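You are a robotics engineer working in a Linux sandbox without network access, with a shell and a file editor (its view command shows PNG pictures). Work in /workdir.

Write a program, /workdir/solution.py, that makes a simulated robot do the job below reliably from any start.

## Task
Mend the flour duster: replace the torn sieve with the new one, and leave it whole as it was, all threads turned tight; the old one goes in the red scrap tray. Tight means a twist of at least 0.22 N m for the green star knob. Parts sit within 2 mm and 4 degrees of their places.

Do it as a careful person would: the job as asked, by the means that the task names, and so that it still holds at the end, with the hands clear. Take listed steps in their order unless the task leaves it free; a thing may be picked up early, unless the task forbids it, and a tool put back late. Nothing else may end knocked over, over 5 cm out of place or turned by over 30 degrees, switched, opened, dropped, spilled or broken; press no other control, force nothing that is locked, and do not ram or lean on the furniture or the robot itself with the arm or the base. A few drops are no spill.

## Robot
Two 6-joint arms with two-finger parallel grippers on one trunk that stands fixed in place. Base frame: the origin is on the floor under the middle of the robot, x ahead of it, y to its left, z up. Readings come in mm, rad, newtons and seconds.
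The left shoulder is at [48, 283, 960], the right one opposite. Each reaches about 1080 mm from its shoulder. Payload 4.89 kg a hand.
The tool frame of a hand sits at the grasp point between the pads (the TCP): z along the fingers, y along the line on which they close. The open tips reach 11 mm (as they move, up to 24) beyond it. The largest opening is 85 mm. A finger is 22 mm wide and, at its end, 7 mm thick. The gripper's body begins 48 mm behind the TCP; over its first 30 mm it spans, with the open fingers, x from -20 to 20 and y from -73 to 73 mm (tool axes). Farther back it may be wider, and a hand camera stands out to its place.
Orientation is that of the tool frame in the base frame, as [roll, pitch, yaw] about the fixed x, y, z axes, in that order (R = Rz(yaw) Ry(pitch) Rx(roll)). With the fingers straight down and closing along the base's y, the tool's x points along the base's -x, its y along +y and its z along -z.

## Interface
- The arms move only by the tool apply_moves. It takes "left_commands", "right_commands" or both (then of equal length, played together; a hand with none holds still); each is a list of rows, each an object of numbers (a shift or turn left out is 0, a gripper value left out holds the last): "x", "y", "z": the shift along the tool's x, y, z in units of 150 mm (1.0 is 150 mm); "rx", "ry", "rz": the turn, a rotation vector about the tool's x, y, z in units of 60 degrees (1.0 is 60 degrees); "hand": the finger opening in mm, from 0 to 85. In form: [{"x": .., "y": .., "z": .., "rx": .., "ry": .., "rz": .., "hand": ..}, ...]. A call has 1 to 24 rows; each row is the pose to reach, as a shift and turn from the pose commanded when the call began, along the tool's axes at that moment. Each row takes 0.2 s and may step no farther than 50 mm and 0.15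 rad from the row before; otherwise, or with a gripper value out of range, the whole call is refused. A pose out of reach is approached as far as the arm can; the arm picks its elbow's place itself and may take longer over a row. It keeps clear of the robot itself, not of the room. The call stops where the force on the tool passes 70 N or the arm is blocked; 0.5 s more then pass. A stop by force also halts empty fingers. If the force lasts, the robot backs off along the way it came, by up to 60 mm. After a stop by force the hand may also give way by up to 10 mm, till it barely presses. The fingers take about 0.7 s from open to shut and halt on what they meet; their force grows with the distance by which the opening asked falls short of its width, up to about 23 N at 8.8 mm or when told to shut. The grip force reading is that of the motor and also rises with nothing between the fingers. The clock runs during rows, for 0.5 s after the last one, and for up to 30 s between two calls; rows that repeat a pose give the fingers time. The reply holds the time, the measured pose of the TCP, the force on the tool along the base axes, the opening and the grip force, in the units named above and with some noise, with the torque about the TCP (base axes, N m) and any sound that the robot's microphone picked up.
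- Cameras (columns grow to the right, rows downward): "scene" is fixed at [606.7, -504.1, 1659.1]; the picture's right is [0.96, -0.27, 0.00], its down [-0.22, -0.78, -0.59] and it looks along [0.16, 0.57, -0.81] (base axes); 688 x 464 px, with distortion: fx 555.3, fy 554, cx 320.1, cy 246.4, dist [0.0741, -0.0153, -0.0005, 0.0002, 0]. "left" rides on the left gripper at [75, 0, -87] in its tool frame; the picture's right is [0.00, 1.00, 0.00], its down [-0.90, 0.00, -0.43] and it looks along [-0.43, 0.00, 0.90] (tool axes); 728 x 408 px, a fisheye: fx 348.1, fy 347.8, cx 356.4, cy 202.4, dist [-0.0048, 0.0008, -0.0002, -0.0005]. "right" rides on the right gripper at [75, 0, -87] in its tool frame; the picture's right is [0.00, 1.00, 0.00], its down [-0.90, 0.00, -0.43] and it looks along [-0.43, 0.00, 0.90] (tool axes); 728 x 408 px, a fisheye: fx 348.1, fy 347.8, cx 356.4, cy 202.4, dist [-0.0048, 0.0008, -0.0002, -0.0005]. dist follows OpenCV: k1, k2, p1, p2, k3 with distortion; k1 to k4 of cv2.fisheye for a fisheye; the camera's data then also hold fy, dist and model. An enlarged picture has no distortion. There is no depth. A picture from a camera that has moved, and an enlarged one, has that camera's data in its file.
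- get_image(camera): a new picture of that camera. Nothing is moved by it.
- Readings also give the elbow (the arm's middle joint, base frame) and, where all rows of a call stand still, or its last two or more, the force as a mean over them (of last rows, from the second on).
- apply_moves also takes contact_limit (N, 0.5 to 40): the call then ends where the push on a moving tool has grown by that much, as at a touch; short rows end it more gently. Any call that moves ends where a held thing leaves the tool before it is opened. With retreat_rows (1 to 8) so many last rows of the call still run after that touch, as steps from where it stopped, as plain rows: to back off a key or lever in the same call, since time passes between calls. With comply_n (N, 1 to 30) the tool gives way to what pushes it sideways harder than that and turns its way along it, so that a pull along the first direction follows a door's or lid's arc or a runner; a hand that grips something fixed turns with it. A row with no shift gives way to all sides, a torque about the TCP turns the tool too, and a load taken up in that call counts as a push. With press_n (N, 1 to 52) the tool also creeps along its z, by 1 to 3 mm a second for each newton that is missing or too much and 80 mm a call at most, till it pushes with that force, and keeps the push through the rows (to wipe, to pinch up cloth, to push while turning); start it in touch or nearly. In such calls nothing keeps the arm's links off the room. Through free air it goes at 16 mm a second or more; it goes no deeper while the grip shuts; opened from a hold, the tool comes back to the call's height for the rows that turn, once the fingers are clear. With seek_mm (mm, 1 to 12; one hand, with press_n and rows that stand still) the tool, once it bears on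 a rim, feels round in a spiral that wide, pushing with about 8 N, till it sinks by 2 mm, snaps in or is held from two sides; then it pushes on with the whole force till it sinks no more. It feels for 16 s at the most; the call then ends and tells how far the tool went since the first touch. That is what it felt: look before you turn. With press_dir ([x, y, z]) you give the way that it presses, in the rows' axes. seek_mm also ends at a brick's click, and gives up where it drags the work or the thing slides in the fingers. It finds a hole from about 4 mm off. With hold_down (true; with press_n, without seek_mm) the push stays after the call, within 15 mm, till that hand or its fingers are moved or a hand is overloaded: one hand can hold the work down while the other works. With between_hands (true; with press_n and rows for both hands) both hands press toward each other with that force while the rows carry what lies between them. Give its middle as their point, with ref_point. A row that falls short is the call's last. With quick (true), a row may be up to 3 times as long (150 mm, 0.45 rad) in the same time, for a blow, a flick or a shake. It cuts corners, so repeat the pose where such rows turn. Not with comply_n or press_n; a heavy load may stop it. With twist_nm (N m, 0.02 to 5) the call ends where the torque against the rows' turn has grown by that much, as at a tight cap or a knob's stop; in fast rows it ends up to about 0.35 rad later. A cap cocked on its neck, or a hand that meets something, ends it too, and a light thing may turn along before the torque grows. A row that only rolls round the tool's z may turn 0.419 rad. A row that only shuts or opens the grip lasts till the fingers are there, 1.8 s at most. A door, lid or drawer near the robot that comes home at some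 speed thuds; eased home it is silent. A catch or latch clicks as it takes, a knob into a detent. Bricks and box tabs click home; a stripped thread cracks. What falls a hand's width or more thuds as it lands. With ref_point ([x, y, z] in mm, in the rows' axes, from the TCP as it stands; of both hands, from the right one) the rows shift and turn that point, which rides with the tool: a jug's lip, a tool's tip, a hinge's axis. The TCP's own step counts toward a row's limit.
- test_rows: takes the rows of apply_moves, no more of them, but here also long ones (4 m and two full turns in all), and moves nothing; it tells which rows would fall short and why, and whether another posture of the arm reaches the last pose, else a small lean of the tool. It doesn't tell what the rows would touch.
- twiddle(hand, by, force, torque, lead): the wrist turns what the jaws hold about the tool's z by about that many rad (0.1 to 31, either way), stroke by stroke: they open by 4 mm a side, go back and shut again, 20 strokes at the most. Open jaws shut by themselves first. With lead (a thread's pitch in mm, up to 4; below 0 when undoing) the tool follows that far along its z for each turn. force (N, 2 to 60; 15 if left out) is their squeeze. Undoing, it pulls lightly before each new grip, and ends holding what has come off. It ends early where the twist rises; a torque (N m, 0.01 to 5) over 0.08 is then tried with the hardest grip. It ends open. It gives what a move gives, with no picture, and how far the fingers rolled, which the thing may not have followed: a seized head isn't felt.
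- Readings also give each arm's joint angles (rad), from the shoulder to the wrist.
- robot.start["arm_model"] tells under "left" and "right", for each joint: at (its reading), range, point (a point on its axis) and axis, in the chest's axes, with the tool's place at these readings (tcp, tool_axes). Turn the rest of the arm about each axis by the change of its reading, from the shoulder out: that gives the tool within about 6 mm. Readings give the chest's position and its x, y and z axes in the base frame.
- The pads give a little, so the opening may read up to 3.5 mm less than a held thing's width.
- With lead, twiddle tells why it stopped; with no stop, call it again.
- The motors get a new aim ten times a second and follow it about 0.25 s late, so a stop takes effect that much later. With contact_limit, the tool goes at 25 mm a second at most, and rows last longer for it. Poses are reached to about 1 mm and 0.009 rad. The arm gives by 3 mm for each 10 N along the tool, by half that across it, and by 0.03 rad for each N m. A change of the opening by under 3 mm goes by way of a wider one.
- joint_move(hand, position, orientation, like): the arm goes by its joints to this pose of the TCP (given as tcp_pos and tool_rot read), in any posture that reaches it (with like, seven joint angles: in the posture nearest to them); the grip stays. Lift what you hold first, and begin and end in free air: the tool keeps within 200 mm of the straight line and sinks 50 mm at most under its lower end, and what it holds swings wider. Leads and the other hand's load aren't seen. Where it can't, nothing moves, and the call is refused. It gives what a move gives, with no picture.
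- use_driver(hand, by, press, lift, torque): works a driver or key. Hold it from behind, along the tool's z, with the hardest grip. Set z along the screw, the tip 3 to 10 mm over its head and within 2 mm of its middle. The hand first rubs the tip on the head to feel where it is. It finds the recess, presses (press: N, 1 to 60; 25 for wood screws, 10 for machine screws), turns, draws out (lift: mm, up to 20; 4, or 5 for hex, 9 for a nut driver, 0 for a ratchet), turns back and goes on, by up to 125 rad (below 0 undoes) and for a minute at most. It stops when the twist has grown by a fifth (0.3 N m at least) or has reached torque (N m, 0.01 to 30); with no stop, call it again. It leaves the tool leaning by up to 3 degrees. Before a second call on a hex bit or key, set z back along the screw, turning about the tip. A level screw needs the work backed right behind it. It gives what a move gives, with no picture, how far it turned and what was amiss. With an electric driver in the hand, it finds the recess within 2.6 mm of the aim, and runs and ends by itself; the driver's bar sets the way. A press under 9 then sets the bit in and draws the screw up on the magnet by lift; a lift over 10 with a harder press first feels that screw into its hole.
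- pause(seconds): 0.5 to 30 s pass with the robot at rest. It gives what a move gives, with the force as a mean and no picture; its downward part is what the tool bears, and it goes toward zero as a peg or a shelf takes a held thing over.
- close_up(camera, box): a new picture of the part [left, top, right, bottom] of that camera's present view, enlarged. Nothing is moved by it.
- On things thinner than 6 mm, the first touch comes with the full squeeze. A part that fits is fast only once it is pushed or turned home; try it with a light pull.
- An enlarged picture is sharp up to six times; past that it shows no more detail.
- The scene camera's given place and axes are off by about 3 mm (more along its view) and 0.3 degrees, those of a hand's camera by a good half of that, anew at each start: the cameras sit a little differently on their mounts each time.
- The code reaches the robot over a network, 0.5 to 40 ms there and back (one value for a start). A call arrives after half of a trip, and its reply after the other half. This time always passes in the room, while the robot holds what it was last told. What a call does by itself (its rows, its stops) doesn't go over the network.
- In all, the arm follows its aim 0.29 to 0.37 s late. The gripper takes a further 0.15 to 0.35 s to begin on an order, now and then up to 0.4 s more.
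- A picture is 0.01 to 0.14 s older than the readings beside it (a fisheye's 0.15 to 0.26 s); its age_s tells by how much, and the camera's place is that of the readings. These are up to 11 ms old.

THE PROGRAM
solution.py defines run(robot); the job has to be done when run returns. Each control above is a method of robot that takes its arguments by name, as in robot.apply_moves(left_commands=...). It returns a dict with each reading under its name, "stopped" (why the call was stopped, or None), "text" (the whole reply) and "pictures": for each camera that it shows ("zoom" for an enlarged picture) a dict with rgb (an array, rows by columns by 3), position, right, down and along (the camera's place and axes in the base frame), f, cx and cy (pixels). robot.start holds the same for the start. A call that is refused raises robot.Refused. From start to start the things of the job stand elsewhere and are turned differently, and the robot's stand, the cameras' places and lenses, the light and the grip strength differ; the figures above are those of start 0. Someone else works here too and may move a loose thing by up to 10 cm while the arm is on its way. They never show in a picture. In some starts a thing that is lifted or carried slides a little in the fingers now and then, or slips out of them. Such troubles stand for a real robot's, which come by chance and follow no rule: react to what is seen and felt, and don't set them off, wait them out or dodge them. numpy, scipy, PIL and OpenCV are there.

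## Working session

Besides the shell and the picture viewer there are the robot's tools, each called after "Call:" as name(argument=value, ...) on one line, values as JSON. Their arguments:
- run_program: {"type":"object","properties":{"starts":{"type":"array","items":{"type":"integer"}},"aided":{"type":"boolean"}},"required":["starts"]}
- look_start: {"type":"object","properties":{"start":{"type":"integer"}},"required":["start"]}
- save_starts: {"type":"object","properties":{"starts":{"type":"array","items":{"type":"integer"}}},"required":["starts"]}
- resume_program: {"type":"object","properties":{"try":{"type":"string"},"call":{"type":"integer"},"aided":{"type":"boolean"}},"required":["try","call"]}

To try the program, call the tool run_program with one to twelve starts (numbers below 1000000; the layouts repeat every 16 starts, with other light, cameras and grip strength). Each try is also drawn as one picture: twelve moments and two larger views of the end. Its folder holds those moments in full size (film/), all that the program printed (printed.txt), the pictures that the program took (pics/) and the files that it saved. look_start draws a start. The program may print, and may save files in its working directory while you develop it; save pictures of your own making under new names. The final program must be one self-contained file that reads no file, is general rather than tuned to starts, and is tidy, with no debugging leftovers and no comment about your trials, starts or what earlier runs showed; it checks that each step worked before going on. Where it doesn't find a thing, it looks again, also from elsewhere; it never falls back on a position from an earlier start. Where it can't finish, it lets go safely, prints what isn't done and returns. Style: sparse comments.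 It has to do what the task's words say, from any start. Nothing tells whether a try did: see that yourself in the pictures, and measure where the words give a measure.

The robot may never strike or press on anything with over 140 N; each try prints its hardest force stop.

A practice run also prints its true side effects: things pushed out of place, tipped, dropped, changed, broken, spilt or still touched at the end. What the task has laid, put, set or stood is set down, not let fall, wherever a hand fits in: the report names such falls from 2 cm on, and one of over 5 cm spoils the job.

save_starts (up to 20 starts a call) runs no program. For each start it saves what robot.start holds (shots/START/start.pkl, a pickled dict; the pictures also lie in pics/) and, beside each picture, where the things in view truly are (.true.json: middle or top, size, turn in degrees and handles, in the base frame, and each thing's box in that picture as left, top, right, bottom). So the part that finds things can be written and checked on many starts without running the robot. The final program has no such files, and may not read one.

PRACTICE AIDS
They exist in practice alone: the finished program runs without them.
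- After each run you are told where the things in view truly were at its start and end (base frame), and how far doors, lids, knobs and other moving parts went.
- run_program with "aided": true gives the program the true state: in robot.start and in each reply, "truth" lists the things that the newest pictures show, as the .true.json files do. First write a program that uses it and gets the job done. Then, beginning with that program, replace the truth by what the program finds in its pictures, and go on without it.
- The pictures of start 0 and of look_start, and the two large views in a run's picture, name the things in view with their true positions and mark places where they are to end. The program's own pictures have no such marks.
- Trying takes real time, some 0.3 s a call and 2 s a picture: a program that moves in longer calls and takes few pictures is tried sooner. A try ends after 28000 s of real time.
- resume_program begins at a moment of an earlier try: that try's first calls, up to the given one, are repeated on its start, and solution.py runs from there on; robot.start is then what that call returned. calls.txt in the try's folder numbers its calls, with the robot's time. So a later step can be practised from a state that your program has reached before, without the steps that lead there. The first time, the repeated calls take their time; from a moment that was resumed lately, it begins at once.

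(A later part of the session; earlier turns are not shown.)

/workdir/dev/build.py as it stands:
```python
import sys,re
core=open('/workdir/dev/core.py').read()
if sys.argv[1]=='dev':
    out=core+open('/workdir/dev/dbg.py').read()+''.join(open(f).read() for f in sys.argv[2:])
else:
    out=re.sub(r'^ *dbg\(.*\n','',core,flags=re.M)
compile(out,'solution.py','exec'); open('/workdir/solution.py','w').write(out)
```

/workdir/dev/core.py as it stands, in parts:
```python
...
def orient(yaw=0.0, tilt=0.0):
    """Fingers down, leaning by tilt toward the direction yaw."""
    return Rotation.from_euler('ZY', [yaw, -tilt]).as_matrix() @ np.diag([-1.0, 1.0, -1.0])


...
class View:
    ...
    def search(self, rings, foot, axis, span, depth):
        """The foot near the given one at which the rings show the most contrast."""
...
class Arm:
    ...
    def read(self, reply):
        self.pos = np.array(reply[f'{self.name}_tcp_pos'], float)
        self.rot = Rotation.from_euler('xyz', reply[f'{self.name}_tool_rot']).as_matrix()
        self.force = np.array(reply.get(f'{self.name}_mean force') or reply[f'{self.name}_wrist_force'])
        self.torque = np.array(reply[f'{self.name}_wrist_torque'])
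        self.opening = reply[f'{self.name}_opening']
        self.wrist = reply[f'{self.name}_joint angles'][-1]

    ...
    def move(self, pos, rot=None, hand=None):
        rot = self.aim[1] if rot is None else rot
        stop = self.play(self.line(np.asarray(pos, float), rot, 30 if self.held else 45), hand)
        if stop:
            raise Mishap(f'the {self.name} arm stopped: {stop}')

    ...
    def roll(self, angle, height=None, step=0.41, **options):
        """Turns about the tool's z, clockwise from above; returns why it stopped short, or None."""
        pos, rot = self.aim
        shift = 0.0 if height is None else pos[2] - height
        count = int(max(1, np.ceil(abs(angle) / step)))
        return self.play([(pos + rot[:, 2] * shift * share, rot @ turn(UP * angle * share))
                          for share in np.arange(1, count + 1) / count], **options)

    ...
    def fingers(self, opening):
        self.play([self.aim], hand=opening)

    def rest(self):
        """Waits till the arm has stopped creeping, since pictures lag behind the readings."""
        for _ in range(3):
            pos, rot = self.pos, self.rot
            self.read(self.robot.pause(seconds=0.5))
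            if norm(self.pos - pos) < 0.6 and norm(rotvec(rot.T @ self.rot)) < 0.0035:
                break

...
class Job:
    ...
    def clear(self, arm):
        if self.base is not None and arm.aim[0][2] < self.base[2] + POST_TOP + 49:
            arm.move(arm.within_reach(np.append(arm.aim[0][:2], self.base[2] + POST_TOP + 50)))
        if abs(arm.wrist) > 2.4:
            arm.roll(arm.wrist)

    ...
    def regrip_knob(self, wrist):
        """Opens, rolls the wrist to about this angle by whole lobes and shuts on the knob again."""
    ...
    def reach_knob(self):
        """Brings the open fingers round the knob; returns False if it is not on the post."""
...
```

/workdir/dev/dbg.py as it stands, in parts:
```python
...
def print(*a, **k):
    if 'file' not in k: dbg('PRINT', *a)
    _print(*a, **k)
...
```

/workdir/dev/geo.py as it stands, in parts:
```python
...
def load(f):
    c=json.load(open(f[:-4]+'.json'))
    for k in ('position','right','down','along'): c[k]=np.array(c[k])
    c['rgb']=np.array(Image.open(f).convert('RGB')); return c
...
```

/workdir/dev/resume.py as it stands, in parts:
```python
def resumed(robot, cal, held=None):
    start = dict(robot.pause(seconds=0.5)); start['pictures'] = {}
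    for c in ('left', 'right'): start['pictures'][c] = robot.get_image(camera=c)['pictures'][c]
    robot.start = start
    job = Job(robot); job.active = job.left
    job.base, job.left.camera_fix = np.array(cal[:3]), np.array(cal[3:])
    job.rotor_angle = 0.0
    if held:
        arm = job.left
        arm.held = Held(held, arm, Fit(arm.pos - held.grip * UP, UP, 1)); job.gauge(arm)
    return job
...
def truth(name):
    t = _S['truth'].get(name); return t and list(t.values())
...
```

```bash
cd /workdir && tail -2 runs/042_start1144/calls.txt; grep calibrated runs/042_start1144/log.txt; cat > dev/e7.py <<'E'

def experiment(robot):
    job = Job(robot); arm = job.active = job.left
    job.base = np.array([737.0, 217.0, 750.3])
    arm.move(job.base + [0, 0, 300], orient()); job.reach_knob(); job.regrip_knob(0.0)
    def knob():
        r = robot.get_image(camera='left')
        return [t.get('yaw') for t in r['truth'] if 'knob' in t['name']]
    arm.rest(); zero = arm.torque[2]; print('zero', zero, knob())
    for sign, count in ((1, 10), (-1, 28)):
        for i in range(count):
            arm.roll(sign * 0.012); arm.rest()
            print('cw' if sign > 0 else 'ccw', i, 'wrist %.3f' % arm.wrist, 'torque %.2f' % (arm.torque[2] - zero), 'knob', knob())
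            if sign > 0 and abs(arm.torque[2] - zero) > 0.4: break
E
python dev/build.py dev dev/e7.py
```

```text
376 540.8 s get_image
377 543.9 s apply_moves
[25 33] calibrated [737.62 217.6  750.54   0.53   0.13  -1.3   -2.4    1.36   1.27] 0.085
```

Call:
resume_program(try="042_start1144", call=377, aided=true)

```text
start 1144: the program ran to its end; ended at 544 s after 0 calls; force stops 0; side effects: none; picture: runs/043_start1144/film.png
truly, at the start (base frame, mm): flour duster middle [732.0, 216.0, 821.0], turned -73.0 degrees; new sieve middle [689.0, -79.0, 759.0], turned -39.0 degrees; duster cover middle [737.0, 217.0, 863.0], turned -73.0 degrees; green star knob middle [737.0, 217.0, 889.0], turned -73.0 degrees; red scrap tray top [875.0, -25.0, 753.0], turned -90.0 degrees; yellow parts board middle [795.0, 195.0, 745.0], turned -90.0 degrees
truly, at the end (base frame, mm): flour duster middle [732.0, 216.0, 821.0], turned -73.0 degrees; new sieve middle [737.0, 216.0, 827.0], turned -43.0 degrees; duster cover middle [737.0, 216.0, 863.0], turned -74.0 degrees; green star knob middle [737.0, 217.0, 889.0], turned 44.0 degrees; torn sieve middle [877.0, -9.0, 763.0], turned -85.0 degrees; red scrap tray top [875.0, -25.0, 753.0], turned -90.0 degrees
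File "solution.py", line 1303, in run
    try: (globals().get('experiment') or _run)(_Proxy(robot))
         ~~~~~~~~~~~~~~~~~~~~~~~~~~~~~~~~~~~~~^^^^^^^^^^^^^^^
  File "solution.py", line 1310, in experiment
    job = Job(robot); arm = job.active = job.left
  File "solution.py", line 639, in __init__
    self.left, self.right = Arm(robot, 'left'), Arm(robot, 'right')
                            ~~~^^^^^^^^^^^^^^^
  File "solution.py", line 465, in __init__
    self.first_view = View(robot.start['pictures'][name], self)
                           ~~~~~~~~~~~~~~~~~~~~~~~^^^^^^
KeyError: 'left'
```

```bash
cd /workdir && python - <<'E'
s=open('dev/e7.py').read()
if 'robot.start = ' not in s:
    s=s.replace("    job = Job(robot);","    robot.start = dict(robot.start, pictures={c: robot.get_image(camera=c)['pictures'][c] for c in ('left', 'right')})\n    robot.start.setdefault('chest position', [0, 0, 960.0])\n    job = Job(robot);")
open('dev/e7.py','w').write(s)
E
cat dev/e7.py; python dev/build.py dev dev/e7.py
```

```text
def experiment(robot):
    robot.start = dict(robot.start, pictures={c: robot.get_image(camera=c)['pictures'][c] for c in ('left', 'right')})
    robot.start.setdefault('chest position', [0, 0, 960.0])
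    job = Job(robot); arm = job.active = job.left
    job.base = np.array([737.0, 217.0, 750.3])
    arm.move(job.base + [0, 0, 300], orient()); job.reach_knob(); job.regrip_knob(0.0)
    def knob():
        r = robot.get_image(camera='left')
        return [t.get('yaw') for t in r['truth'] if 'knob' in t['name']]
    arm.rest(); zero = arm.torque[2]; print('zero', zero, knob())
    for sign, count in ((1, 10), (-1, 28)):
        for i in range(count):
            arm.roll(sign * 0.012); arm.rest()
            print('cw' if sign > 0 else 'ccw', i, 'wrist %.3f' % arm.wrist, 'torque %.2f' % (arm.torque[2] - zero), 'knob', knob())
            if sign > 0 and abs(arm.torque[2] - zero) > 0.4: break
```

Call:
resume_program(try="042_start1144", call=377, aided=true)

```text
start 1144: the program ran to its end; ended at 653 s after 146 calls; force stops 0; side effects: fd knob is still touched; picture: runs/044_start1144/film.png
truly, at the start (base frame, mm): flour duster middle [732.0, 216.0, 821.0], turned -73.0 degrees; new sieve middle [689.0, -79.0, 759.0], turned -39.0 degrees; duster cover middle [737.0, 217.0, 863.0], turned -73.0 degrees; green star knob middle [737.0, 217.0, 889.0], turned -73.0 degrees; red scrap tray top [875.0, -25.0, 753.0], turned -90.0 degrees; yellow parts board middle [795.0, 195.0, 745.0], turned -90.0 degrees
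truly, at the end (base frame, mm): flour duster middle [733.0, 216.0, 821.0], turned -73.0 degrees; duster cover middle [737.0, 216.0, 863.0], turned -74.0 degrees; green star knob middle [738.0, 217.0, 889.0], turned 65.0 degrees; torn sieve middle [877.0, -9.0, 763.0], turned -85.0 degrees; red scrap tray top [875.0, -25.0, 753.0], turned -90.0 degrees; yellow parts board middle [795.0, 195.0, 745.0], turned -90.0 degrees; red scrap tray middle [875.0, -25.0, 762.0], turned -90.0 degrees; flour duster leaflet middle [1109.0, 122.0, 873.0], turned -95.0 degrees
zero 0.1 [44.0]
cw 0 wrist 0.096 torque -0.12 knob [44.0]
cw 1 wrist 0.075 torque -0.16 knob [44.0]
cw 2 wrist 0.063 torque -0.19 knob [44.0]
cw 3 wrist 0.051 torque -0.40 knob [44.0]
cw 4 wrist 0.038 torque -0.43 knob [45.0]
ccw 0 wrist 0.042 torque -0.50 knob [45.0]
ccw 1 wrist 0.056 torque -0.48 knob [45.0]
ccw 2 wrist 0.068 torque -0.43 knob [46.0]
ccw 3 wrist 0.082 torque -0.16 knob [47.0]
ccw 4 wrist 0.096 torque -0.39 knob [48.0]
ccw 5 wrist 0.106 torque -0.46 knob [48.0]
ccw 6 wrist 0.119 torque -0.08 knob [49.0]
ccw 7 wrist 0.133 torque -0.26 knob [50.0]
ccw 8 wrist 0.147 torque -0.35 knob [51.0]
ccw 9 wrist 0.155 torque -0.07 knob [51.0]
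ccw 10 wrist 0.169 torque -0.20 knob [52.0]
ccw 11 wrist 0.178 torque -0.03 knob [53.0]
ccw 12 wrist 0.192 torque -0.09 knob [54.0]
ccw 13 wrist 0.206 torque -0.41 knob [55.0]
ccw 14 wrist 0.222 torque -0.06 knob [56.0]
ccw 15 wrist 0.227 torque -0.22 knob [56.0]
ccw 16 wrist 0.241 torque -0.32 knob [57.0]
ccw 17 wrist 0.257 torque -0.06 knob [58.0]
ccw 18 wrist 0.264 torque -0.18 knob [58.0]
ccw 19 wrist 0.279 torque -0.29 knob [59.0]
ccw 20 wrist 0.291 torque 0.02 knob [60.0]
ccw 21 wrist 0.304 torque -0.04 knob [61.0]
ccw 22 wrist 0.314 torque -0.03 knob [61.0]
ccw 23 wrist 0.326 torque -0.07 knob [62.0]
ccw 24 wrist 0.339 torque -0.13 knob [63.0]
ccw 25 wrist 0.347 torque -0.11 knob [64.0]
ccw 26 wrist 0.361 torque -0.16 knob [64.0]
ccw 27 wrist 0.374 torque -0.15 knob [65.0]
```

```bash
cd /workdir && for r in runs/042_* runs/032_*; do python - $r <<'E'
import sys,re
L=open(sys.argv[1]+'/log.txt').read().split('\n')
i=max(k for k,l in enumerate(L) if '] tight ' in l)
t=max(k for k in range(i) if '] turn ' in L[k] and 'turn up' not in L[k])
def yaw(k):
    for j in range(k,-1,-1):
        m=re.search(r'truth green star knob \[[^\]]*\] (\S+)',L[j])
        if m: return float(m.group(1))
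d=[k for k in range(t,i) if 'DONE screw' in L[k]][0]
w=lambda a:(a+180)%360-180
seq=[re.search(r'\] (-?[\d.]+) \d',l).group(1) for l in L[t:] if 'truth green star' in l]
print(sys.argv[1][5:],'snug',yaw(t),'before',yaw(d),'end',yaw(len(L)-1),'turned',w(yaw(len(L)-1)-yaw(t)),seq,L[t].split('turn')[1][22:70])
E
done; python - <<'E'
import pickle
r=pickle.load(open('/workdir/runs/042_start1144/rec.pkl','rb'))
for n,name,k,s in r['rec']:
    if name=='twiddle': print(k, s['text'])
E
```

```text
042_start1002 snug -1.0 before 0.0 end -26.0 turned -25.0 ['0.000', '-26.000'] -0.243 [-0.15 -0.1  -0.1 ] [ 3.3 -1.6 -0.5] 41.3
042_start1036 snug 36.0 before 37.0 end 21.0 turned -15.0 ['37.000', '21.000'] -0.244 [ 0.12 -0.14 -0.18] [-0.9 -4.5  0.4] 41.7
042_start1049 snug 44.0 before 44.0 end 32.0 turned -12.0 ['32.000'] -0.183 [-0.57  0.08 -0.21] [1.7 2.7 0.7] 41.400
042_start1060 snug 59.0 before 65.0 end 47.0 turned -12.0 ['65.000', '47.000'] -0.091 [-0.69  0.31 -0.16] [-0.1  0.  -0.2] 41.1
042_start1094 snug 155.0 before 158.0 end 127.0 turned -28.0 ['158.000', '127.000'] -0.199 [ 0.15 -0.03 -0.11] [ 2.2 -3.1  0.9] 41.8
042_start1119 snug 55.0 before 55.0 end 27.0 turned -28.0 ['27.000'] 0.079 [-0.28 -0.03 -0.18] [0.8 3.1 0.4] 41.700
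042_start1130 snug -48.0 before -47.0 end -70.0 turned -22.0 ['-47.000', '-70.000'] 0.028 [-0.3   0.08 -0.16] [-2.  -2.   0.4] 42.10
042_start1142 snug 63.0 before 64.0 end 47.0 turned -16.0 ['64.000', '47.000'] -0.197 [ 0.65 -0.1  -0.19] [-0.3 -0.8 -0.2] 41.3
042_start1144 snug 64.0 before 66.0 end 44.0 turned -20.0 ['66.000', '44.000'] -0.115 [-0.33  0.1  -0.16] [3.  1.8 0.1] 41.200
042_start1153 snug -15.0 before -13.0 end -29.0 turned -14.0 ['-13.000', '-29.000'] -0.243 [-0.38  0.18 -0.13] [-0.1  2.   0.3] 41.9
042_start1159 snug 179.0 before 179.0 end 158.0 turned -21.0 ['158.000'] -0.264 [ 0.27 -0.14 -0.07] [-0.3  0.6 -0.6] 41.2
042_start74 snug 57.0 before 57.0 end 36.0 turned -21.0 ['36.000'] 0.054 [-0.04 -0.11 -0.14] [-1.4  1.2  0.3] 42.20
032_start56 snug 45.0 before 45.0 end 28.0 turned -17.0 ['28.000'] -0.342 [-0.16  0.14 -0.14] [-1.2  1.5 -0.5] 41.9
032_start57 snug 38.0 before 42.0 end 39.0 turned 1.0 ['42.000', '39.000'] -0.255 [-0.25 -0.01 -0.31] [ 2.9 -1.3  0.6] 41.1
032_start58 snug 58.0 before 60.0 end 38.0 turned -20.0 ['60.000', '38.000'] 0.054 [ 0.21 -0.07 -0.12] [ 2.8  1.4 -0.1] 41.80
032_start59 snug 49.0 before 50.0 end 37.0 turned -12.0 ['50.000', '37.000'] -0.485 [ 0.11  0.06 -0.23] [-2.8 -1.9  1.7] 41.3
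032_start60 snug 38.0 before 40.0 end 27.0 turned -11.0 ['40.000', '27.000'] -0.250 [ 0.47 -0.15 -0.16] [-0.5  0.7  0.6] 41.2
032_start61 snug 11.0 before 14.0 end -1.0 turned -12.0 ['14.000', '-1.000'] -0.028 [ 0.23  0.1  -0.13] [-0.1  0.2 -0.3] 41.1
032_start62 snug 68.0 before 69.0 end 53.0 turned -15.0 ['69.000', '53.000'] -0.098 [-0.13  0.01 -0.15] [ 1.8  0.9 -1.4] 41.1
032_start63 snug 52.0 before 53.0 end 37.0 turned -15.0 ['53.000', '37.000'] 0.054 [ 0.07 -0.07 -0.21] [-1.1 -3.3 -0.3] 42.00
032_start64 snug 11.0 before 17.0 end -11.0 turned -22.0 ['17.000', '-11.000'] -0.070 [ 0.03 -0.07 -0.01] [-3.5  1.9  0.2] 41.2
032_start65 snug 11.0 before 12.0 end 2.0 turned -9.0 ['12.000', '2.000'] -0.021 [-0.48  0.13 -0.15] [2.5 1.6 0.1] 41.100
032_start66 snug 65.0 before 67.0 end 60.0 turned -5.0 ['67.000', '60.000'] -0.031 [-0.2   0.17 -0.28] [-1.1  3.4  1.4] 41.2
032_start67 snug 82.0 before 82.0 end 56.0 turned -26.0 ['56.000'] 0.014 [ 0.07 -0.07 -0.17] [-0.2 -1.7  1.5] 42.10
{'hand': 'left', 'by': 1.5, 'force': 25, 'torque': 0.45, 'lead': 1.25} t: 534.6
left_tcp_pos: [737.4, 217.0, 906.6]
left_tool_rot: [-3.138, 0.007, 2.731]
left_wrist_force: [0.8, 0.5, 0.4]
left_mean force: [-0.02, 0.24, -0.11]
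left_wrist_torque: [0.0, 0.02, 0.02]
left_opening: 62.9
left_finger_force: 0.1
left_joint angles: [0.099, 0.592, 0.0, 1.412, 2.009, 1.566, -0.311]
left_elbow: [293.6, 389.3, 1313.2]
right_tcp_pos: [429.2, -417.2, 1133.1]
right_tool_rot: [3.142, 0.0, -3.14]
right_wrist_force: [0.1, 0.3, -0.4]
right_mean force: [0.1, -0.06, 0.04]
right_wrist_torque: [0.0, -0.01, -0.01]
right_opening: 85.0
right_finger_force: 0.1
right_joint angles: [-0.365, -0.354, 0.0, 1.883, 1.529, 1.571, -0.365]
right_elbow: [-78.9, -359.5, 1360.5]
chest position: [-0.1, 0.1, 959.9]
chest axes: [[1.0, 0.0, 0.0], [0.0, 1.0, 0.0], [0.0, 0.0, 1.0]]
fingers rolled: 0.14
strokes: 2
stopped: the twist at the wrist rose to the torque asked for
```

```bash
cd /workdir && grep -n "twiddle\|twist_nm" dev/e[1-6].py dev/core_v1.py | cut -c1-190; grep -l "crack\|stripp" runs/*/log.txt runs/*/printed.txt | head; for r in 032_start57 032_start66 042_start1060; do grep -n "twiddle" runs/$r/calls.txt; tail -22 runs/$r/log.txt | cut -c1-230; done
```

```text
dev/e2.py:20:        stop = arm.roll(3.3 if step > 0.3 else 0.96 if step < 0.05 else 2.0, step=step, twist_nm=nm)
dev/e2.py:21:        if not stop: stop = arm.roll(0.5, step=step, twist_nm=0.1) and 'late'
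dev/e2.py:25:    r = robot.twiddle(hand='left', by=2.0, torque=0.35, lead=1.25); arm.read(r); arm.aim = arm.pos, arm.rot
dev/e2.py:26:    dbg('EXP twiddle', rel())
dev/e5.py:6:        r = robot.twiddle(hand='left', by=1.0, force=25, torque=tq, lead=1.25); arm.read(r); arm.aim = arm.pos, arm.rot
dev/core_v1.py:854:                stop = arm.roll(STROKE, press_n=4, twist_nm=0.13)
dev/core_v1.py:856:                stop = arm.roll(STROKE, arm.aim[0][2] - STROKE * LEAD, twist_nm=0.13)
372:372 578.9 s twiddle
[352 540] turn None -2.683 [-0.06 -0.23  0.02] [-0.5  6.5  2.1] 42.000
[353 541]       truth green star knob [831.0, 304.0, 890.0] -145.000 0 [877.0, 904.0]
[356 549]    >> apply_moves ['stopped in row 10 (left hand): the torque grew by the amount asked; the commanded pose is now the measured one']
[356 549]       truth green star knob [831.0, 304.0, 889.0] 38.000 0 [876.0, 903.0]
[356 549] turn stopped in row 10 (l -0.255 [-0.25 -0.01 -0.31] [ 2.9 -1.3  0.6] 41.100
[357 551]       truth green star knob [831.0, 304.0, 889.0] 42.000 0 [876.0, 903.0]
[361 554] sight knob [ 0.68 -0.07  0.  ] 1.000
[361 554] inspect knob [-0.32  0.67  0.  ] 1.000
[361 554] DONE screw the knob on
[364 556] sight knob [-0.28 -0.04  0.  ] 1.000
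[364 556] inspect knob [-0.34  0.67  0.  ] 1.000
[372 579]    >> twiddle ['fingers rolled: 0.0', 'strokes: 2', 'stopped: the twist at the wrist rose to the torque asked for']
[372 579]       truth green star knob [831.0, 304.0, 889.0] 39.000 0 [876.0, 903.0]
[372 579] tight the twist at the wrist rose to the torque asked for 0.728 62.200
[376 583] sight knob [ 0.15 -0.16  0.  ] 1.000
[376 583] inspect knob [-0.34  0.67  0.  ] 1.000
[376 583] DONE tighten the knob
[379 586] tray [878.76  22.44] [182. 136.]
[379 586] find torn sieve [876.76  39.44 750.21] 0.804
[379 586] DONE check that the torn sieve lies in the tray
[380 590] PRINT The duster is mended.
[380 590] real time 828.399
365:365 546.3 s twiddle
[347 511]       truth green star knob [776.0, 152.0, 890.0] -131.000 0 [876.0, 903.0]
[347 511] turn None -2.693 [0.03 0.01 0.02] [4.1 1.2 0.4] 42.100
[351 520]    >> apply_moves ['stopped in row 9 (left hand): the torque grew by the amount asked; the commanded pose is now the measured one']
[351 520]       truth green star knob [776.0, 152.0, 889.0] 65.000 0 [876.0, 903.0]
[351 520] turn stopped in row 9 (le -0.031 [-0.2   0.17 -0.28] [-1.1  3.4  1.4] 41.200
[352 521]       truth green star knob [776.0, 152.0, 889.0] 67.000 0 [876.0, 903.0]
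[356 524] sight knob [-0.19 -0.15  0.  ] 0.958
[356 524] inspect knob [0.85 0.08 0.  ] 1.000
[356 524] DONE screw the knob on
[359 526] sight knob [ 0.13 -0.02  0.  ] 0.958
[359 526] inspect knob [0.84 0.1  0.  ] 1.000
[365 546]    >> twiddle ['fingers rolled: 0.105', 'strokes: 2', 'stopped: the twist at the wrist rose to the torque asked for']
[365 546]       truth green star knob [776.0, 152.0, 889.0] 60.000 0 [876.0, 903.0]
[365 546] tight the twist at the wrist rose to the torque asked for -0.089 62.400
[369 549] sight knob [ 0.12 -0.16  0.  ] 0.958
[369 549] inspect knob [0.85 0.08 0.  ] 1.000
[369 549] DONE tighten the knob
[372 552] tray [ 881.14 -132.76] [180. 138.]
[372 552] find torn sieve [ 882.14 -152.76  750.44] 0.765
[372 552] DONE check that the torn sieve lies in the tray
[373 556] PRINT The duster is mended.
[373 556] real time 777.877
379:379 579.5 s twiddle
[360 542]       truth green star knob [744.0, 120.0, 890.0] -141.000 0 [876.0, 903.0]
[360 542] turn None -2.677 [-0.38 -0.1   0.01] [ 1.  -3.2  1.8] 41.500
[364 551]    >> apply_moves ['stopped in row 9 (left hand): the torque grew by the amount asked; the commanded pose is now the measured one']
[364 551]       truth green star knob [744.0, 120.0, 889.0] 59.000 0 [876.0, 903.0]
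[364 551] turn stopped in row 9 (le -0.091 [-0.69  0.31 -0.16] [-0.1  0.  -0.2] 41.100
[365 552]       truth green star knob [744.0, 120.0, 889.0] 65.000 0 [876.0, 903.0]
[369 556] sight knob [0.17 0.08 0.  ] 0.931
[369 556] inspect knob [-0.57 -0.23  0.  ] 1.000
[369 556] DONE screw the knob on
[372 558] sight knob [ 0.01 -0.    0.  ] 0.931
[372 558] inspect knob [-0.58 -0.24  0.  ] 1.000
[379 580]    >> twiddle ['fingers rolled: 0.209', 'strokes: 2', 'stopped: the twist at the wrist rose to the torque asked for']
[379 580]       truth green star knob [744.0, 120.0, 889.0] 47.000 0 [876.0, 903.0]
[379 580] tight the twist at the wrist rose to the torque asked for -0.243 61.800
[383 583] sight knob [ 0.1  -0.01  0.  ] 0.931
[383 583] inspect knob [-0.57 -0.21  0.  ] 1.000
[383 583] DONE tighten the knob
[387 587] tray [ 865.84 -155.24] [184. 142.]
[387 587] find torn sieve [ 868.84 -175.24  750.05] 0.772
[387 587] DONE check that the torn sieve lies in the tray
[388 591] PRINT The duster is mended.
[388 591] real time 973.485
```

```bash
cd /workdir && cat dev/e5.py dev/e2.py; grep -l EXP runs/*/log.txt | while read f; do if grep -q twiddle $f; then echo $f; grep "EXP\|twiddle" $f | cut -c1-200 | tail -40; fi; done
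```

```text
def experiment(robot):
    job = resumed(robot, CAL); arm = job.left; name = 'green star knob'
    job.reach_knob(); job.regrip_knob(0)
    arm.roll(-0.75, step=0.04); arm.rest(); print('loose', truth(name)[1])
    for tq in (0.1, 0.16, 0.22, 0.3, 0.4, 0.5, 0.7):
        r = robot.twiddle(hand='left', by=1.0, force=25, torque=tq, lead=1.25); arm.read(r); arm.aim = arm.pos, arm.rot
        arm.view()
        print(tq, truth(name)[1], truth('flour duster')[1], [l for l in r['text'].split('\n') if not l.startswith(('t:', 'left_', 'right_', 'chest'))])
    arm.fingers(56); job.clear(arm)
def experiment(robot):
    job = Job(robot); job.persist(job.find_duster); arm = job.left
    yaw = lambda: _S['truth']['green star knob']['yaw']
    job.survey(); spot = job.parking(KNOB); job.inspect(KNOB)
    arm.move(arm.aim[0], hand=56)
    arm.servo(job.base + (KNOB.seat + KNOB.grip + 26) * UP, tolerance=1.0)
    arm.feel(job.base[2] + KNOB.seat + KNOB.grip + 4, step=5)
    y0 = yaw(); rel = lambda: (y0 - yaw() + 180) % 360 - 180
    job.regrip_knob(0); out = []
    for i in range(8):
        arm.roll(-0.08); out.append('%d:%.2f' % (rel(), arm.torque[2]))
    dbg('EXP undo', *out)
    arm.roll(-0.4); job.regrip_knob(0.5); out = []
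    for i in range(17):
        arm.roll(0.08); t = arm.torque[2]; arm.rest(); out.append('%d:%.2f/%.2f/%.1f' % (rel(), t, arm.torque[2], arm.opening))
        if rel() > 8: break
    dbg('EXP do', *out)
    for nm, step in ((0.13, 0.41), (0.3, 0.04), (0.36, 0.04), (0.3, 0.1), (0.42, 0.04)):
        job.regrip_knob(-1.0); arm.roll(-2.0 if step > 0.3 else -0.9); job.regrip_knob(1.0); w = arm.wrist; a = rel()
        stop = arm.roll(3.3 if step > 0.3 else 0.96 if step < 0.05 else 2.0, step=step, twist_nm=nm)
        if not stop: stop = arm.roll(0.5, step=step, twist_nm=0.1) and 'late'
        t = arm.torque[2]; b = rel(); arm.fingers(56)
        dbg('EXP twist', nm, step, 'from', a, 'to', b, rel(), 'wrist', np.degrees(w - arm.wrist), t, (stop or '')[:18])
    job.regrip_knob(-1.0); arm.roll(-0.9); arm.fingers(56)
    r = robot.twiddle(hand='left', by=2.0, torque=0.35, lead=1.25); arm.read(r); arm.aim = arm.pos, arm.rot
    dbg('EXP twiddle', rel())
    arm.fingers(56)
    real = job.set_down
    def trials(part, depth):
        job.lift_clear(arm); job.gauge(arm)
        for d in ((0, 0), (0.8, 0), (0, -0.8), (-1.5, 0), (0, 1.5), (1.6, -1.6), (-2.2, -2.2)):
            rot = orient(0); off = np.array([*d, 0.0])
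            pos, rot = arm.held.pose(job.base + off + (POST_TOP + 3) * UP, 0.0)
            arm.servo(pos, rot, tolerance=0.5)
            goal = arm.held.pose(job.base + depth * UP, 0.0)[0][2]; out = [arm.held.place() - job.base]
            for how in ('5', '12', 'circle', 'circle'):
                if how == 'circle':
                    p, R = arm.aim; c = np.append(pos[:2], p[2])
                    arm.play([(c + min(i / 4, 1) * 2.0 * np.array([np.cos(i * 0.7), np.sin(i * 0.7), 0]), R) for i in range(14)] + [(c, R)], press_n=6)
                    out += ['sank', arm.held.place() - job.base, arm.force]
                    arm.aim = np.append(pos[:2], arm.pos[2]), rot
                    if arm.pos[2] - goal > 2.5: arm.feel(goal - 4, limit=5, step=2.5)
                else:
                    arm.feel(goal - 4, limit=float(how), step=2.5)
                out += [how, arm.held.place() - job.base]
                if arm.pos[2] - goal < 2.5: break
            dbg('EXP', part.name, d, *out)
            job.lift_clear(arm); job.gauge(arm)
    def hook(a, s):
        trials(KNOB, KNOB.seat + 8); real(a, s)
    job.set_down = hook; job.unscrew()
    def hook(a, s):
        trials(COVER, COVER.seat)
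    job.set_down = hook; job.take_off(COVER)
runs/018_start2/log.txt
[44 53] EXP undo -4:-0.07 -9:-0.04 -13:-0.05 -18:-0.03 -22:-0.02 -27:-0.04 -32:-0.06 -36:-0.05
[78 86] EXP do -54:0.02/0.03/42.2 -50:0.00/0.01/42.2 -45:0.04/0.02/42.2 -41:0.03/-0.01/42.2 -36:0.00/0.01/42.2 -32:0.02/0.03/42.2 -27:0.04/-0.02/42.2 -22:0.04/0.05/42.2 -18:0.04/0.02/42.2 -13:0.01/0.0
[88 100] EXP twist 0.130 0.410 from -105.000 to -2.000 -3.000 wrist 108.977 -0.100 stopped in row 7 (
[100 118] EXP twist 0.300 0.040 from -54.000 to 8.000 8.000 wrist 61.478 -0.100 late
[110 136] EXP twist 0.360 0.040 from -44.000 to 10.000 10.000 wrist 54.775 -0.080 late
[119 150] EXP twist 0.300 0.100 from -41.000 to 12.000 12.000 wrist 52.598 -0.290 stopped in row 10 
[129 169] EXP twist 0.420 0.040 from -40.000 to 15.000 15.000 wrist 54.889 -0.220 late
[135 191]    >> twiddle ['fingers rolled: 0.698', 'strokes: 2', 'stopped: the twist at the wrist rose to the torque asked for']
[135 191] EXP twiddle 16.000
[192 306] EXP knob (0, 0) [ -0.02   0.29 144.88] 5 [  0.23  -0.12 133.38]
[199 313] EXP knob (0.8, 0) [  0.6   -0.25 145.08] 5 [  0.5   -0.05 133.58]
[206 320] EXP knob (0, -0.8) [  0.02  -1.15 145.08] 5 [  0.5    0.03 132.88]
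[223 338] EXP knob (-1.5, 0) [ -1.47  -0.89 145.19] 5 [ -1.07   0.41 141.49] 12 [ -1.07   0.21 141.49] sank [  0.59  -0.14 134.11] [ 8.3 -1.2  1.2] circle [  0.59  -0.14 134.11]
[239 354] EXP knob (0, 1.5) [ -0.78   0.86 145.99] 5 [ -0.58   0.56 141.09] 12 [ -1.53   0.46 133.09]
[258 377] EXP knob (1.6, -1.6) [  1.74  -1.78 144.68] 5 [  1.54  -1.68 141.18] 12 [  1.54  -1.78 141.18] sank [  1.46  -0.63 141.19] [0.  1.8 6.4] circle [  1.51  -0.83 141.29] sank [  1.55  -0.84 141
[272 396] EXP knob (-2.2, -2.2) [ -1.8   -1.73 145.09] 5 [ -2.5   -2.53 141.39] 12 [ -2.5   -2.48 141.39] sank [ -2.58  -1.23 141.39] [-1.6  1.9  5.9] circle [ -2.18  -1.73 141.49] sank [ -2.23  -1.51
[307 438] EXP cover (0, 0) [  0.3   -0.19 145.19] 5 [ 0.67 -0.03 99.7 ]
[316 451] EXP cover (0.8, 0) [  0.61   0.83 145.1 ] 5 [ 0.81  0.1  99.7 ]
[324 463] EXP cover (0, -0.8) [ -0.36  -0.99 145.2 ] 5 [ 0.34 -0.99 99.8 ]
[329 472] EXP cover (-1.5, 0) [ -1.13   0.36 144.8 ] 5 [-1.13  0.36 99.8 ]
[336 484] EXP cover (0, 1.5) [ -0.39   1.41 144.7 ] 5 [-0.46  0.71 99.5 ]
[343 497] EXP cover (1.6, -1.6) [  1.3   -1.73 144.4 ] 5 [  0.76  -1.63 115.6 ] 12 [  0.7   -1.63 115.3 ] sank [ -0.1   -0.9  101.71] [-1.9  4.1 -0.6] circle [ -0.1   -0.9  101.71]
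[355 516] EXP cover (-2.2, -2.2) [ -2.35  -2.19 145.2 ] 5 [ -2.25  -1.79 135.4 ] 12 [ -1.58  -1.96 134.3 ] sank [ -1.08  -1.19 115.3 ] [ 2.1  3.4 -0.1] circle [ -0.21  -0.69 103.9 ] sank [-0.61 -0.36 
runs/018_start3/log.txt
[43 52] EXP undo -5:-0.08 -9:-0.03 -14:-0.04 -19:-0.06 -23:-0.05 -27:-0.05 -32:-0.04 -37:-0.04
[77 84] EXP do -55:0.03/0.07/41.7 -51:0.04/0.00/41.7 -46:0.03/0.01/41.7 -41:0.04/0.01/41.7 -37:0.02/0.00/41.7 -32:0.04/-0.01/41.7 -28:0.05/0.03/41.7 -23:0.04/-0.01/41.7 -18:0.01/0.04/41.7 -14:0.01/0.0
[86 97] EXP twist 0.130 0.410 from -106.000 to 8.000 8.000 wrist 109.607 -0.230 stopped in row 7 (
[96 116] EXP twist 0.300 0.040 from -44.000 to 10.000 10.000 wrist 53.858 -0.160 stopped in row 24 
[106 134] EXP twist 0.360 0.040 from -41.000 to 13.000 13.000 wrist 54.832 -0.090 late
[115 149] EXP twist 0.300 0.100 from -38.000 to 11.000 11.000 wrist 49.504 -0.320 stopped in row 10 
[126 169] EXP twist 0.420 0.040 from -40.000 to 20.000 20.000 wrist 59.874 -0.380 late
[132 191]    >> twiddle ['fingers rolled: 0.681', 'strokes: 2', 'stopped: the twist at the wrist rose to the torque asked for']
[132 191] EXP twiddle 18.000
[199 312] EXP knob (0, 0) [  0.19  -0.8  143.6 ] 5 [ -0.47  -0.01 133.4 ]
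[214 326] EXP knob (0.8, 0) [  0.46  -0.15 145.6 ] 5 [  0.38   0.15 133.6 ]
[223 335] EXP knob (0, -0.8) [ -0.2   -0.86 145.9 ] 5 [  0.5    0.08 133.4 ]
[238 352] EXP knob (-1.5, 0) [ -1.24   0.03 145.58] 5 [ -2.24  -0.52 142.39] 12 [ -2.14  -0.87 142.28] sank [ -0.76   0.48 133.88] [2.  1.6 7.4] circle [ -0.76   0.48 133.88]
[254 366] EXP knob (0, 1.5) [ -0.28   0.47 145.39] 5 [ -0.28   1.07 141.69] 12 [ -0.41   0.25 133.78]
[271 388] EXP knob (1.6, -1.6) [  1.78  -1.79 145.39] 5 [  1.98  -1.89 142.39] 12 [  1.96  -1.99 142.29] sank [  2.08  -1.95 142.29] [-1.3  2.2  5.3] circle [  2.16  -2.09 142.29] sank [  2.28  -1.15 
[284 406] EXP knob (-2.2, -2.2) [ -2.35  -2.15 144.59] 5 [ -1.71  -2.95 142.19] 12 [ -1.81  -2.95 142.19] sank [ -1.77  -1.91 142.19] [-0.8  3.9  7.9] circle [ -1.53  -3.05 142.19] sank [ -1.27  -2.11
[321 449] EXP cover (0, 0) [  0.65   0.24 145.7 ] 5 [  0.75  -0.26 100.1 ]
[332 466] EXP cover (0.8, 0) [  0.61   0.26 144.91] 5 [  1.41   0.66 115.81] 12 [  0.84   0.29 114.8 ] sank [ 0.24  0.39 99.8 ] [-1.2 -0.8  2.4] circle [ 0.24  0.39 99.8 ]
[340 478] EXP cover (0, -0.8) [ -0.26  -0.83 144.8 ] 5 [-0.29 -0.99 99.8 ]
[351 494] EXP cover (-1.5, 0) [ -1.94  -0.17 145.  ] 5 [ -1.37  -1.07 115.9 ] 12 [ -1.34  -0.2  115.1 ] sank [-0.91 -0.2  99.8 ] [-0.9  2.3  7.2] circle [-0.91 -0.2  99.8 ]
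[360 507] EXP cover (0, 1.5) [ -0.46   1.55 144.7 ] 5 [ -0.06   1.31 115.4 ] 12 [-0.29  0.41 99.7 ]
[372 525] EXP cover (1.6, -1.6) [  1.83  -1.86 146.7 ] 5 [  1.33  -1.76 135.4 ] 12 [  1.33  -1.16 115.8 ] sank [  0.4  -0.4 102.7] [-4.4  1.5  0.4] circle [ 0.53 -0.3  99.7 ]
[382 541] EXP cover (-2.2, -2.2) [ -2.14  -2.52 144.6 ] 5 [ -1.28  -1.38 115.8 ] 12 [ -1.11  -0.81 115.3 ] sank [-0.51  0.35 99.7 ] [0.  1.1 3.6] circle [-0.51  0.35 99.7 ]
runs/018_start5/log.txt
[45 56] EXP undo -4:-0.09 -9:-0.03 -13:0.01 -18:-0.01 -22:-0.02 -27:-0.07 -31:-0.04 -36:-0.05
[79 91] EXP do -55:0.05/0.06/42.0 -50:0.05/0.00/42.0 -45:0.02/0.06/42.0 -41:0.04/-0.04/42.0 -36:0.05/0.04/42.0 -32:0.03/0.03/42.0 -27:0.03/0.05/42.0 -22:0.04/0.01/42.0 -18:0.01/0.01/42.0 -13:0.05/0.02
[89 105] EXP twist 0.130 0.410 from -106.000 to -2.000 -5.000 wrist 108.977 -0.030 stopped in row 7 (
[100 124] EXP twist 0.300 0.040 from -56.000 to 5.000 5.000 wrist 60.504 -0.090 late
[110 142] EXP twist 0.360 0.040 from -46.000 to 14.000 14.000 wrist 60.504 -0.140 late
[121 159] EXP twist 0.300 0.100 from -37.000 to 13.000 12.000 wrist 48.988 -0.240 stopped in row 10 
[131 179] EXP twist 0.420 0.040 from -39.000 to 15.000 15.000 wrist 54.660 0.120 late
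[137 201]    >> twiddle ['fingers rolled: 0.663', 'strokes: 2', 'stopped: the twist at the wrist rose to the torque asked for']
[137 201] EXP twiddle 14.000
[197 320] EXP knob (0, 0) [  0.07   0.35 144.4 ] 5 [ -0.13   0.03 134.  ]
[205 328] EXP knob (0.8, 0) [  0.54  -0.03 145.  ] 5 [  0.1   -0.13 141.3 ] 12 [ -0.45  -0.3  134.  ]
[220 342] EXP knob (0, -0.8) [ -0.06  -1.33 144.8 ] 5 [  0.4   -0.24 134.5 ]
[231 355] EXP knob (-1.5, 0) [ -1.23  -0.39 144.8 ] 5 [ -1.37  -0.41 142.5 ] 12 [  0.03  -0.11 136.9 ] sank [  0.4   -0.27 134.2 ] [4.  0.3 7. ] circle [  0.4   -0.27 134.2 ]
[245 369] EXP knob (0, 1.5) [  0.25   1.28 145.4 ] 5 [  0.01   0.78 142.1 ] 12 [ -0.69   0.16 134.3 ]
[269 397] EXP knob (1.6, -1.6) [  1.85  -1.53 145.2 ] 5 [  2.35  -1.83 142.4 ] 12 [  2.35  -1.93 142.4 ] sank [  1.8   -0.58 142.7 ] [-1.1  1.6  6.5] circle [  1.95  -0.87 142.7 ] sank [  2.2   -0.68 
[283 416] EXP knob (-2.2, -2.2) [ -2.15  -2.82 144.2 ] 5 [ -2.24  -2.72 142.6 ] 12 [ -2.78  -2.52 142.6 ] sank [ -2.64  -1.05 142.5 ] [-1.3  2.2  5.5] circle [ -2.53  -1.23 142.6 ] sank [ -2.67  -1.14
runs/018_start7/log.txt
[46 54] EXP undo -5:-0.09 -9:-0.05 -14:-0.04 -18:-0.03 -23:-0.01 -28:-0.02 -32:-0.02 -37:-0.08
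[81 89] EXP do -55:0.05/0.07/42.0 -50:0.08/0.03/42.0 -46:0.03/0.03/42.0 -41:0.05/0.05/42.0 -36:0.05/-0.02/42.0 -32:0.02/0.04/42.0 -27:0.07/0.01/42.0 -22:0.02/0.04/42.0 -18:0.01/0.06/42.0 -13:0.03/-0.0
[93 106] EXP twist 0.130 0.410 from -105.000 to 13.000 13.000 wrist 109.779 -0.320 stopped in row 7 (
[104 125] EXP twist 0.300 0.040 from -38.000 to 11.000 10.000 wrist 48.472 -0.100 stopped in row 23 
[116 146] EXP twist 0.360 0.040 from -41.000 to 14.000 14.000 wrist 54.717 -0.110 late
[126 160] EXP twist 0.300 0.100 from -37.000 to 11.000 11.000 wrist 47.957 -0.160 stopped in row 10 
[139 181] EXP twist 0.420 0.040 from -41.000 to 20.000 20.000 wrist 60.218 -0.400 late
[145 202]    >> twiddle ['fingers rolled: 0.681', 'strokes: 2', 'stopped: the twist at the wrist rose to the torque asked for']
[145 202] EXP twiddle 17.000
[208 324] EXP knob (0, 0) [  0.23  -0.24 145.8 ] 5 [ -0.67  -0.84 140.8 ] 12 [  0.23   0.01 140.2 ] sank [  0.92   0.27 132.5 ] [3.1 0.  5.3] circle [  0.92   0.27 132.5 ]
[223 341] EXP knob (0.8, 0) [  0.8   0.  144.3] 5 [  1.1   0.1 141.2] 12 [  1.1   0.  141.2] sank [  0.91  -0.41 132.5 ] [-2.5  2.4  5.6] circle [  0.91  -0.41 132.5 ]
[238 355] EXP knob (0, -0.8) [  0.84  -1.01 145.6 ] 5 [  0.54  -0.42 132.6 ]
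[255 373] EXP knob (-1.5, 0) [ -1.5    0.14 144.8 ] 5 [ -0.56   0.84 141.2 ] 12 [  0.04   0.24 138.6 ] sank [  0.19  -0.3  132.7 ] [ 1.6 -2.7  6.1] circle [  0.19  -0.3  132.7 ]
[272 392] EXP knob (0, 1.5) [  0.47   2.13 145.3 ] 5 [  0.97   1.93 141.4 ] 12 [  0.72   1.93 141.4 ] sank [ -0.33  -0.22 132.4 ] [ 0.9 -5.   6.7] circle [ -0.33  -0.22 132.4 ]
[288 410] EXP knob (1.6, -1.6) [  1.82  -1.14 145.1 ] 5 [  0.92  -1.64 141.2 ] 12 [  0.42  -1.14 141.1 ] sank [  0.08   0.38 132.99] [-3.5  5.5  6.4] circle [  0.08   0.38 132.99]
[307 433] EXP knob (-2.2, -2.2) [ -1.83  -2.   145.2 ] 5 [ -2.33  -2.82 141.3 ] 12 [ -2.13  -2.72 141.3 ] sank [ -1.48  -1.7  141.5 ] [-1.4  1.3  5.7] circle [ -1.52  -1.87 141.5 ] sank [ -1.67  -1.83
[344 479] EXP cover (0, 0) [  0.15  -0.28 144.6 ] 5 [  0.65  -1.88 116.  ] 12 [  0.55  -1.78 115.9 ] sank [-0.02 -0.38 99.6 ] [-0.5  2.6  6.1] circle [-0.02 -0.38 99.6 ]
[351 490] EXP cover (0.8, 0) [  0.55   0.27 144.5 ] 5 [ 0.35 -0.76 99.6 ]
[360 503] EXP cover (0, -0.8) [ -0.14  -1.62 145.5 ] 5 [ 0.57 -0.85 99.7 ]
[368 515] EXP cover (-1.5, 0) [ -1.54   0.12 144.1 ] 5 [ -0.18   0.05 114.  ] 12 [ 0.09  0.32 99.8 ]
[379 532] EXP cover (0, 1.5) [  0.21   1.76 145.5 ] 5 [ -0.29   1.6  115.7 ] 12 [ -0.29   1.66 115.7 ] sank [  0.08   0.76 106.4 ] [ 2.8 -2.5  0.1] circle [ -0.09   0.5  102.01]
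[386 543] EXP cover (1.6, -1.6) [  1.63  -1.9  145.1 ] 5 [  1.53  -0.4  115.1 ] 12 [ 0.83 -0.5  99.6 ]
[395 562] EXP cover (-2.2, -2.2) [ -1.79  -2.28 145.  ] 5 [ -1.79  -1.18 117.4 ] 12 [ -1.56  -1.37 115.5 ] sank [ -1.09  -0.51 111.8 ] [ 5.2  2.6 -1. ] circle [ -0.79  -0.74 107.49] sank [-0.79 -0.67 
```

```bash
cd /workdir && grep -l "^loose" runs/*/printed.txt | while read f; do echo $f; cut -c1-200 $f; done; cat dev/resume.py; grep calibrated runs/032_start{57,66,65}/log.txt; tail -qn1 runs/032_start{57,66,65}/calls.txt
```

```text
runs/027_start35/printed.txt
loose 112.0
0.1 88.0 -47.0 ['fingers rolled: 0.314', 'strokes: 2', 'stopped: the twist at the wrist rose to the torque asked for']
0.16 82.0 -47.0 ['fingers rolled: 0.0', 'strokes: 2', 'stopped: the twist at the wrist rose to the torque asked for']
0.22 78.0 -47.0 ['fingers rolled: 0.0', 'strokes: 2', 'stopped: the twist at the wrist rose to the torque asked for']
0.3 70.0 -47.0 ['fingers rolled: 0.0', 'strokes: 2', 'stopped: the twist at the wrist rose to the torque asked for']
0.4 68.0 -47.0 ['fingers rolled: 0.0', 'strokes: 2', 'stopped: the twist at the wrist rose to the torque asked for']
0.5 62.0 -47.0 ['fingers rolled: 0.0', 'strokes: 2', 'stopped: the twist at the wrist rose to the torque asked for']
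0.7 53.0 -47.0 ['fingers rolled: 0.349', 'strokes: 2', 'stopped: the twist at the wrist rose to the torque asked for']

def resumed(robot, cal, held=None):
    start = dict(robot.pause(seconds=0.5)); start['pictures'] = {}
    for c in ('left', 'right'): start['pictures'][c] = robot.get_image(camera=c)['pictures'][c]
    robot.start = start
    job = Job(robot); job.active = job.left
    job.base, job.left.camera_fix = np.array(cal[:3]), np.array(cal[3:])
    job.rotor_angle = 0.0
    if held:
        arm = job.left
        arm.held = Held(held, arm, Fit(arm.pos - held.grip * UP, UP, 1)); job.gauge(arm)
    return job
def drop(arm, to=None, row=2):
    """Lets the part go, on the way to a place if given."""
    w = arm.held.part.width + 5; arm.held = None
    if to is None: arm.play([arm.aim] * 2, hand=w)
    else: arm.play(arm.line(np.array(to, float), arm.aim[1], 20), hand=w)
    arm.rest(); arm.rest()
def truth(name):
    t = _S['truth'].get(name); return t and list(t.values())
CAL18 = [776.79, 151.65, 750.14, 1.13, -0.84, -2.56, 0.09, 2.54, -1.24]
runs/032_start57/log.txt:[25 36] calibrated [831.92 304.53 750.21   0.41  -1.37  -2.2   -0.71   1.42  -0.37] 0.088
runs/032_start66/log.txt:[26 34] calibrated [776.75 151.6  750.44  -0.57   0.71  -0.65   0.99   0.12  -5.02] 0.079
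runs/032_start65/log.txt:[22 33] calibrated [821.86 104.83 750.36  -0.05  -0.05  -2.52   0.12   0.63  -1.98] 0.079
380 589.5 s apply_moves
373 556.0 s apply_moves
383 593.7 s apply_moves
```

```bash
cd /workdir && cat > dev/e8.py <<'E'

CALS = {832: [831.92, 304.53, 750.21, 0.41, -1.37, -2.2, -0.71, 1.42, -0.37], 777: [776.75, 151.6, 750.44, -0.57, 0.71, -0.65, 0.99, 0.12, -5.02], 822: [821.86, 104.83, 750.36, -0.05, -0.05, -2.52, 0.12, 0.63, -1.98]}
def experiment(robot):
    name = 'green star knob'; robot.get_image(camera='scene'); robot.get_image(camera='left')
    x = truth(name)[0][0]
    job = resumed(robot, CALS[min(CALS, key=lambda k: abs(k - x))]); arm = job.left
    arm.move(job.base + [0, 0, 300], orient()); job.reach_knob()
    print('as left', truth(name)[1])
    def series(tqs):
        for tq in tqs:
            job.regrip_knob(0.5); g = truth(name)[1]
            r = robot.twiddle(hand='left', by=1.0, force=25, torque=tq, lead=1.25); arm.read(r); arm.aim = arm.pos, arm.rot
            print(tq, 'gripped', g, 'after', truth(name)[1], truth('flour duster')[1], r['text'].split('\n')[-3:])
    series((0.22, 0.3, 0.45))
    job.regrip_knob(0); arm.roll(-0.75, step=0.04); arm.rest(); print('loose', truth(name)[1])
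    series((0.1, 0.22, 0.3, 0.45, 0.6))
    arm.fingers(56); job.clear(arm)
E
python dev/build.py dev dev/resume.py dev/e8.py
```

```text
(no output)
```

Call:
resume_program(try="032_start57", call=380, aided=true)

```text
start 57: the program ran to its end; ended at 755 s after 53 calls; force stops 0; side effects: none; picture: runs/045_start57/film.png
truly, at the start (base frame, mm): flour duster middle [826.0, 305.0, 821.0], turned -94.0 degrees; new sieve middle [670.0, 146.0, 759.0], turned -88.0 degrees; duster cover middle [831.0, 305.0, 863.0], turned -94.0 degrees; green star knob middle [831.0, 305.0, 889.0], turned -94.0 degrees; red scrap tray top [875.0, 25.0, 753.0], turned -90.0 degrees
truly, at the end (base frame, mm): flour duster middle [826.0, 305.0, 821.0], turned -94.0 degrees; duster cover middle [832.0, 304.0, 863.0], turned -94.0 degrees; green star knob middle [832.0, 304.0, 889.0], turned 39.0 degrees; torn sieve middle [875.0, 41.0, 763.0], turned -94.0 degrees; red scrap tray top [875.0, 25.0, 753.0], turned -90.0 degrees; yellow parts board middle [795.0, 245.0, 745.0], turned -90.0 degrees; flour duster leaflet middle [1108.0, 220.0, 873.0], turned -92.0 degrees; red scrap tray middle [875.0, 25.0, 762.0], turned -90.0 degrees
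as left 39.0
0.22 gripped 39.0 after 37.0 -94.0 ['fingers rolled: 0.0', 'strokes: 2', 'stopped: the twist at the wrist rose to the torque asked for']
0.3 gripped 37.0 after 35.0 -94.0 ['fingers rolled: 0.0', 'strokes: 2', 'stopped: the twist at the wrist rose to the torque asked for']
0.45 gripped 35.0 after 36.0 -94.0 ['fingers rolled: 0.0', 'strokes: 2', 'stopped: the twist at the wrist rose to the torque asked for']
loose 79.0
0.1 gripped 79.0 after 53.0 -94.0 ['fingers rolled: 0.297', 'strokes: 2', 'stopped: the twist at the wrist rose to the torque asked for']
0.22 gripped 53.0 after 45.0 -94.0 ['fingers rolled: 0.0', 'strokes: 2', 'stopped: the twist at the wrist rose to the torque asked for']
0.3 gripped 45.0 after 40.0 -94.0 ['fingers rolled: 0.0', 'strokes: 2', 'stopped: the twist at the wrist rose to the torque asked for']
0.45 gripped 40.0 after 33.0 -94.0 ['fingers rolled: 0.0', 'strokes: 2', 'stopped: the twist at the wrist rose to the torque asked for']
0.6 gripped 33.0 after 39.0 -94.0 ['fingers rolled: 0.07', 'strokes: 2', 'stopped: the twist at the wrist rose to the torque asked for']
```

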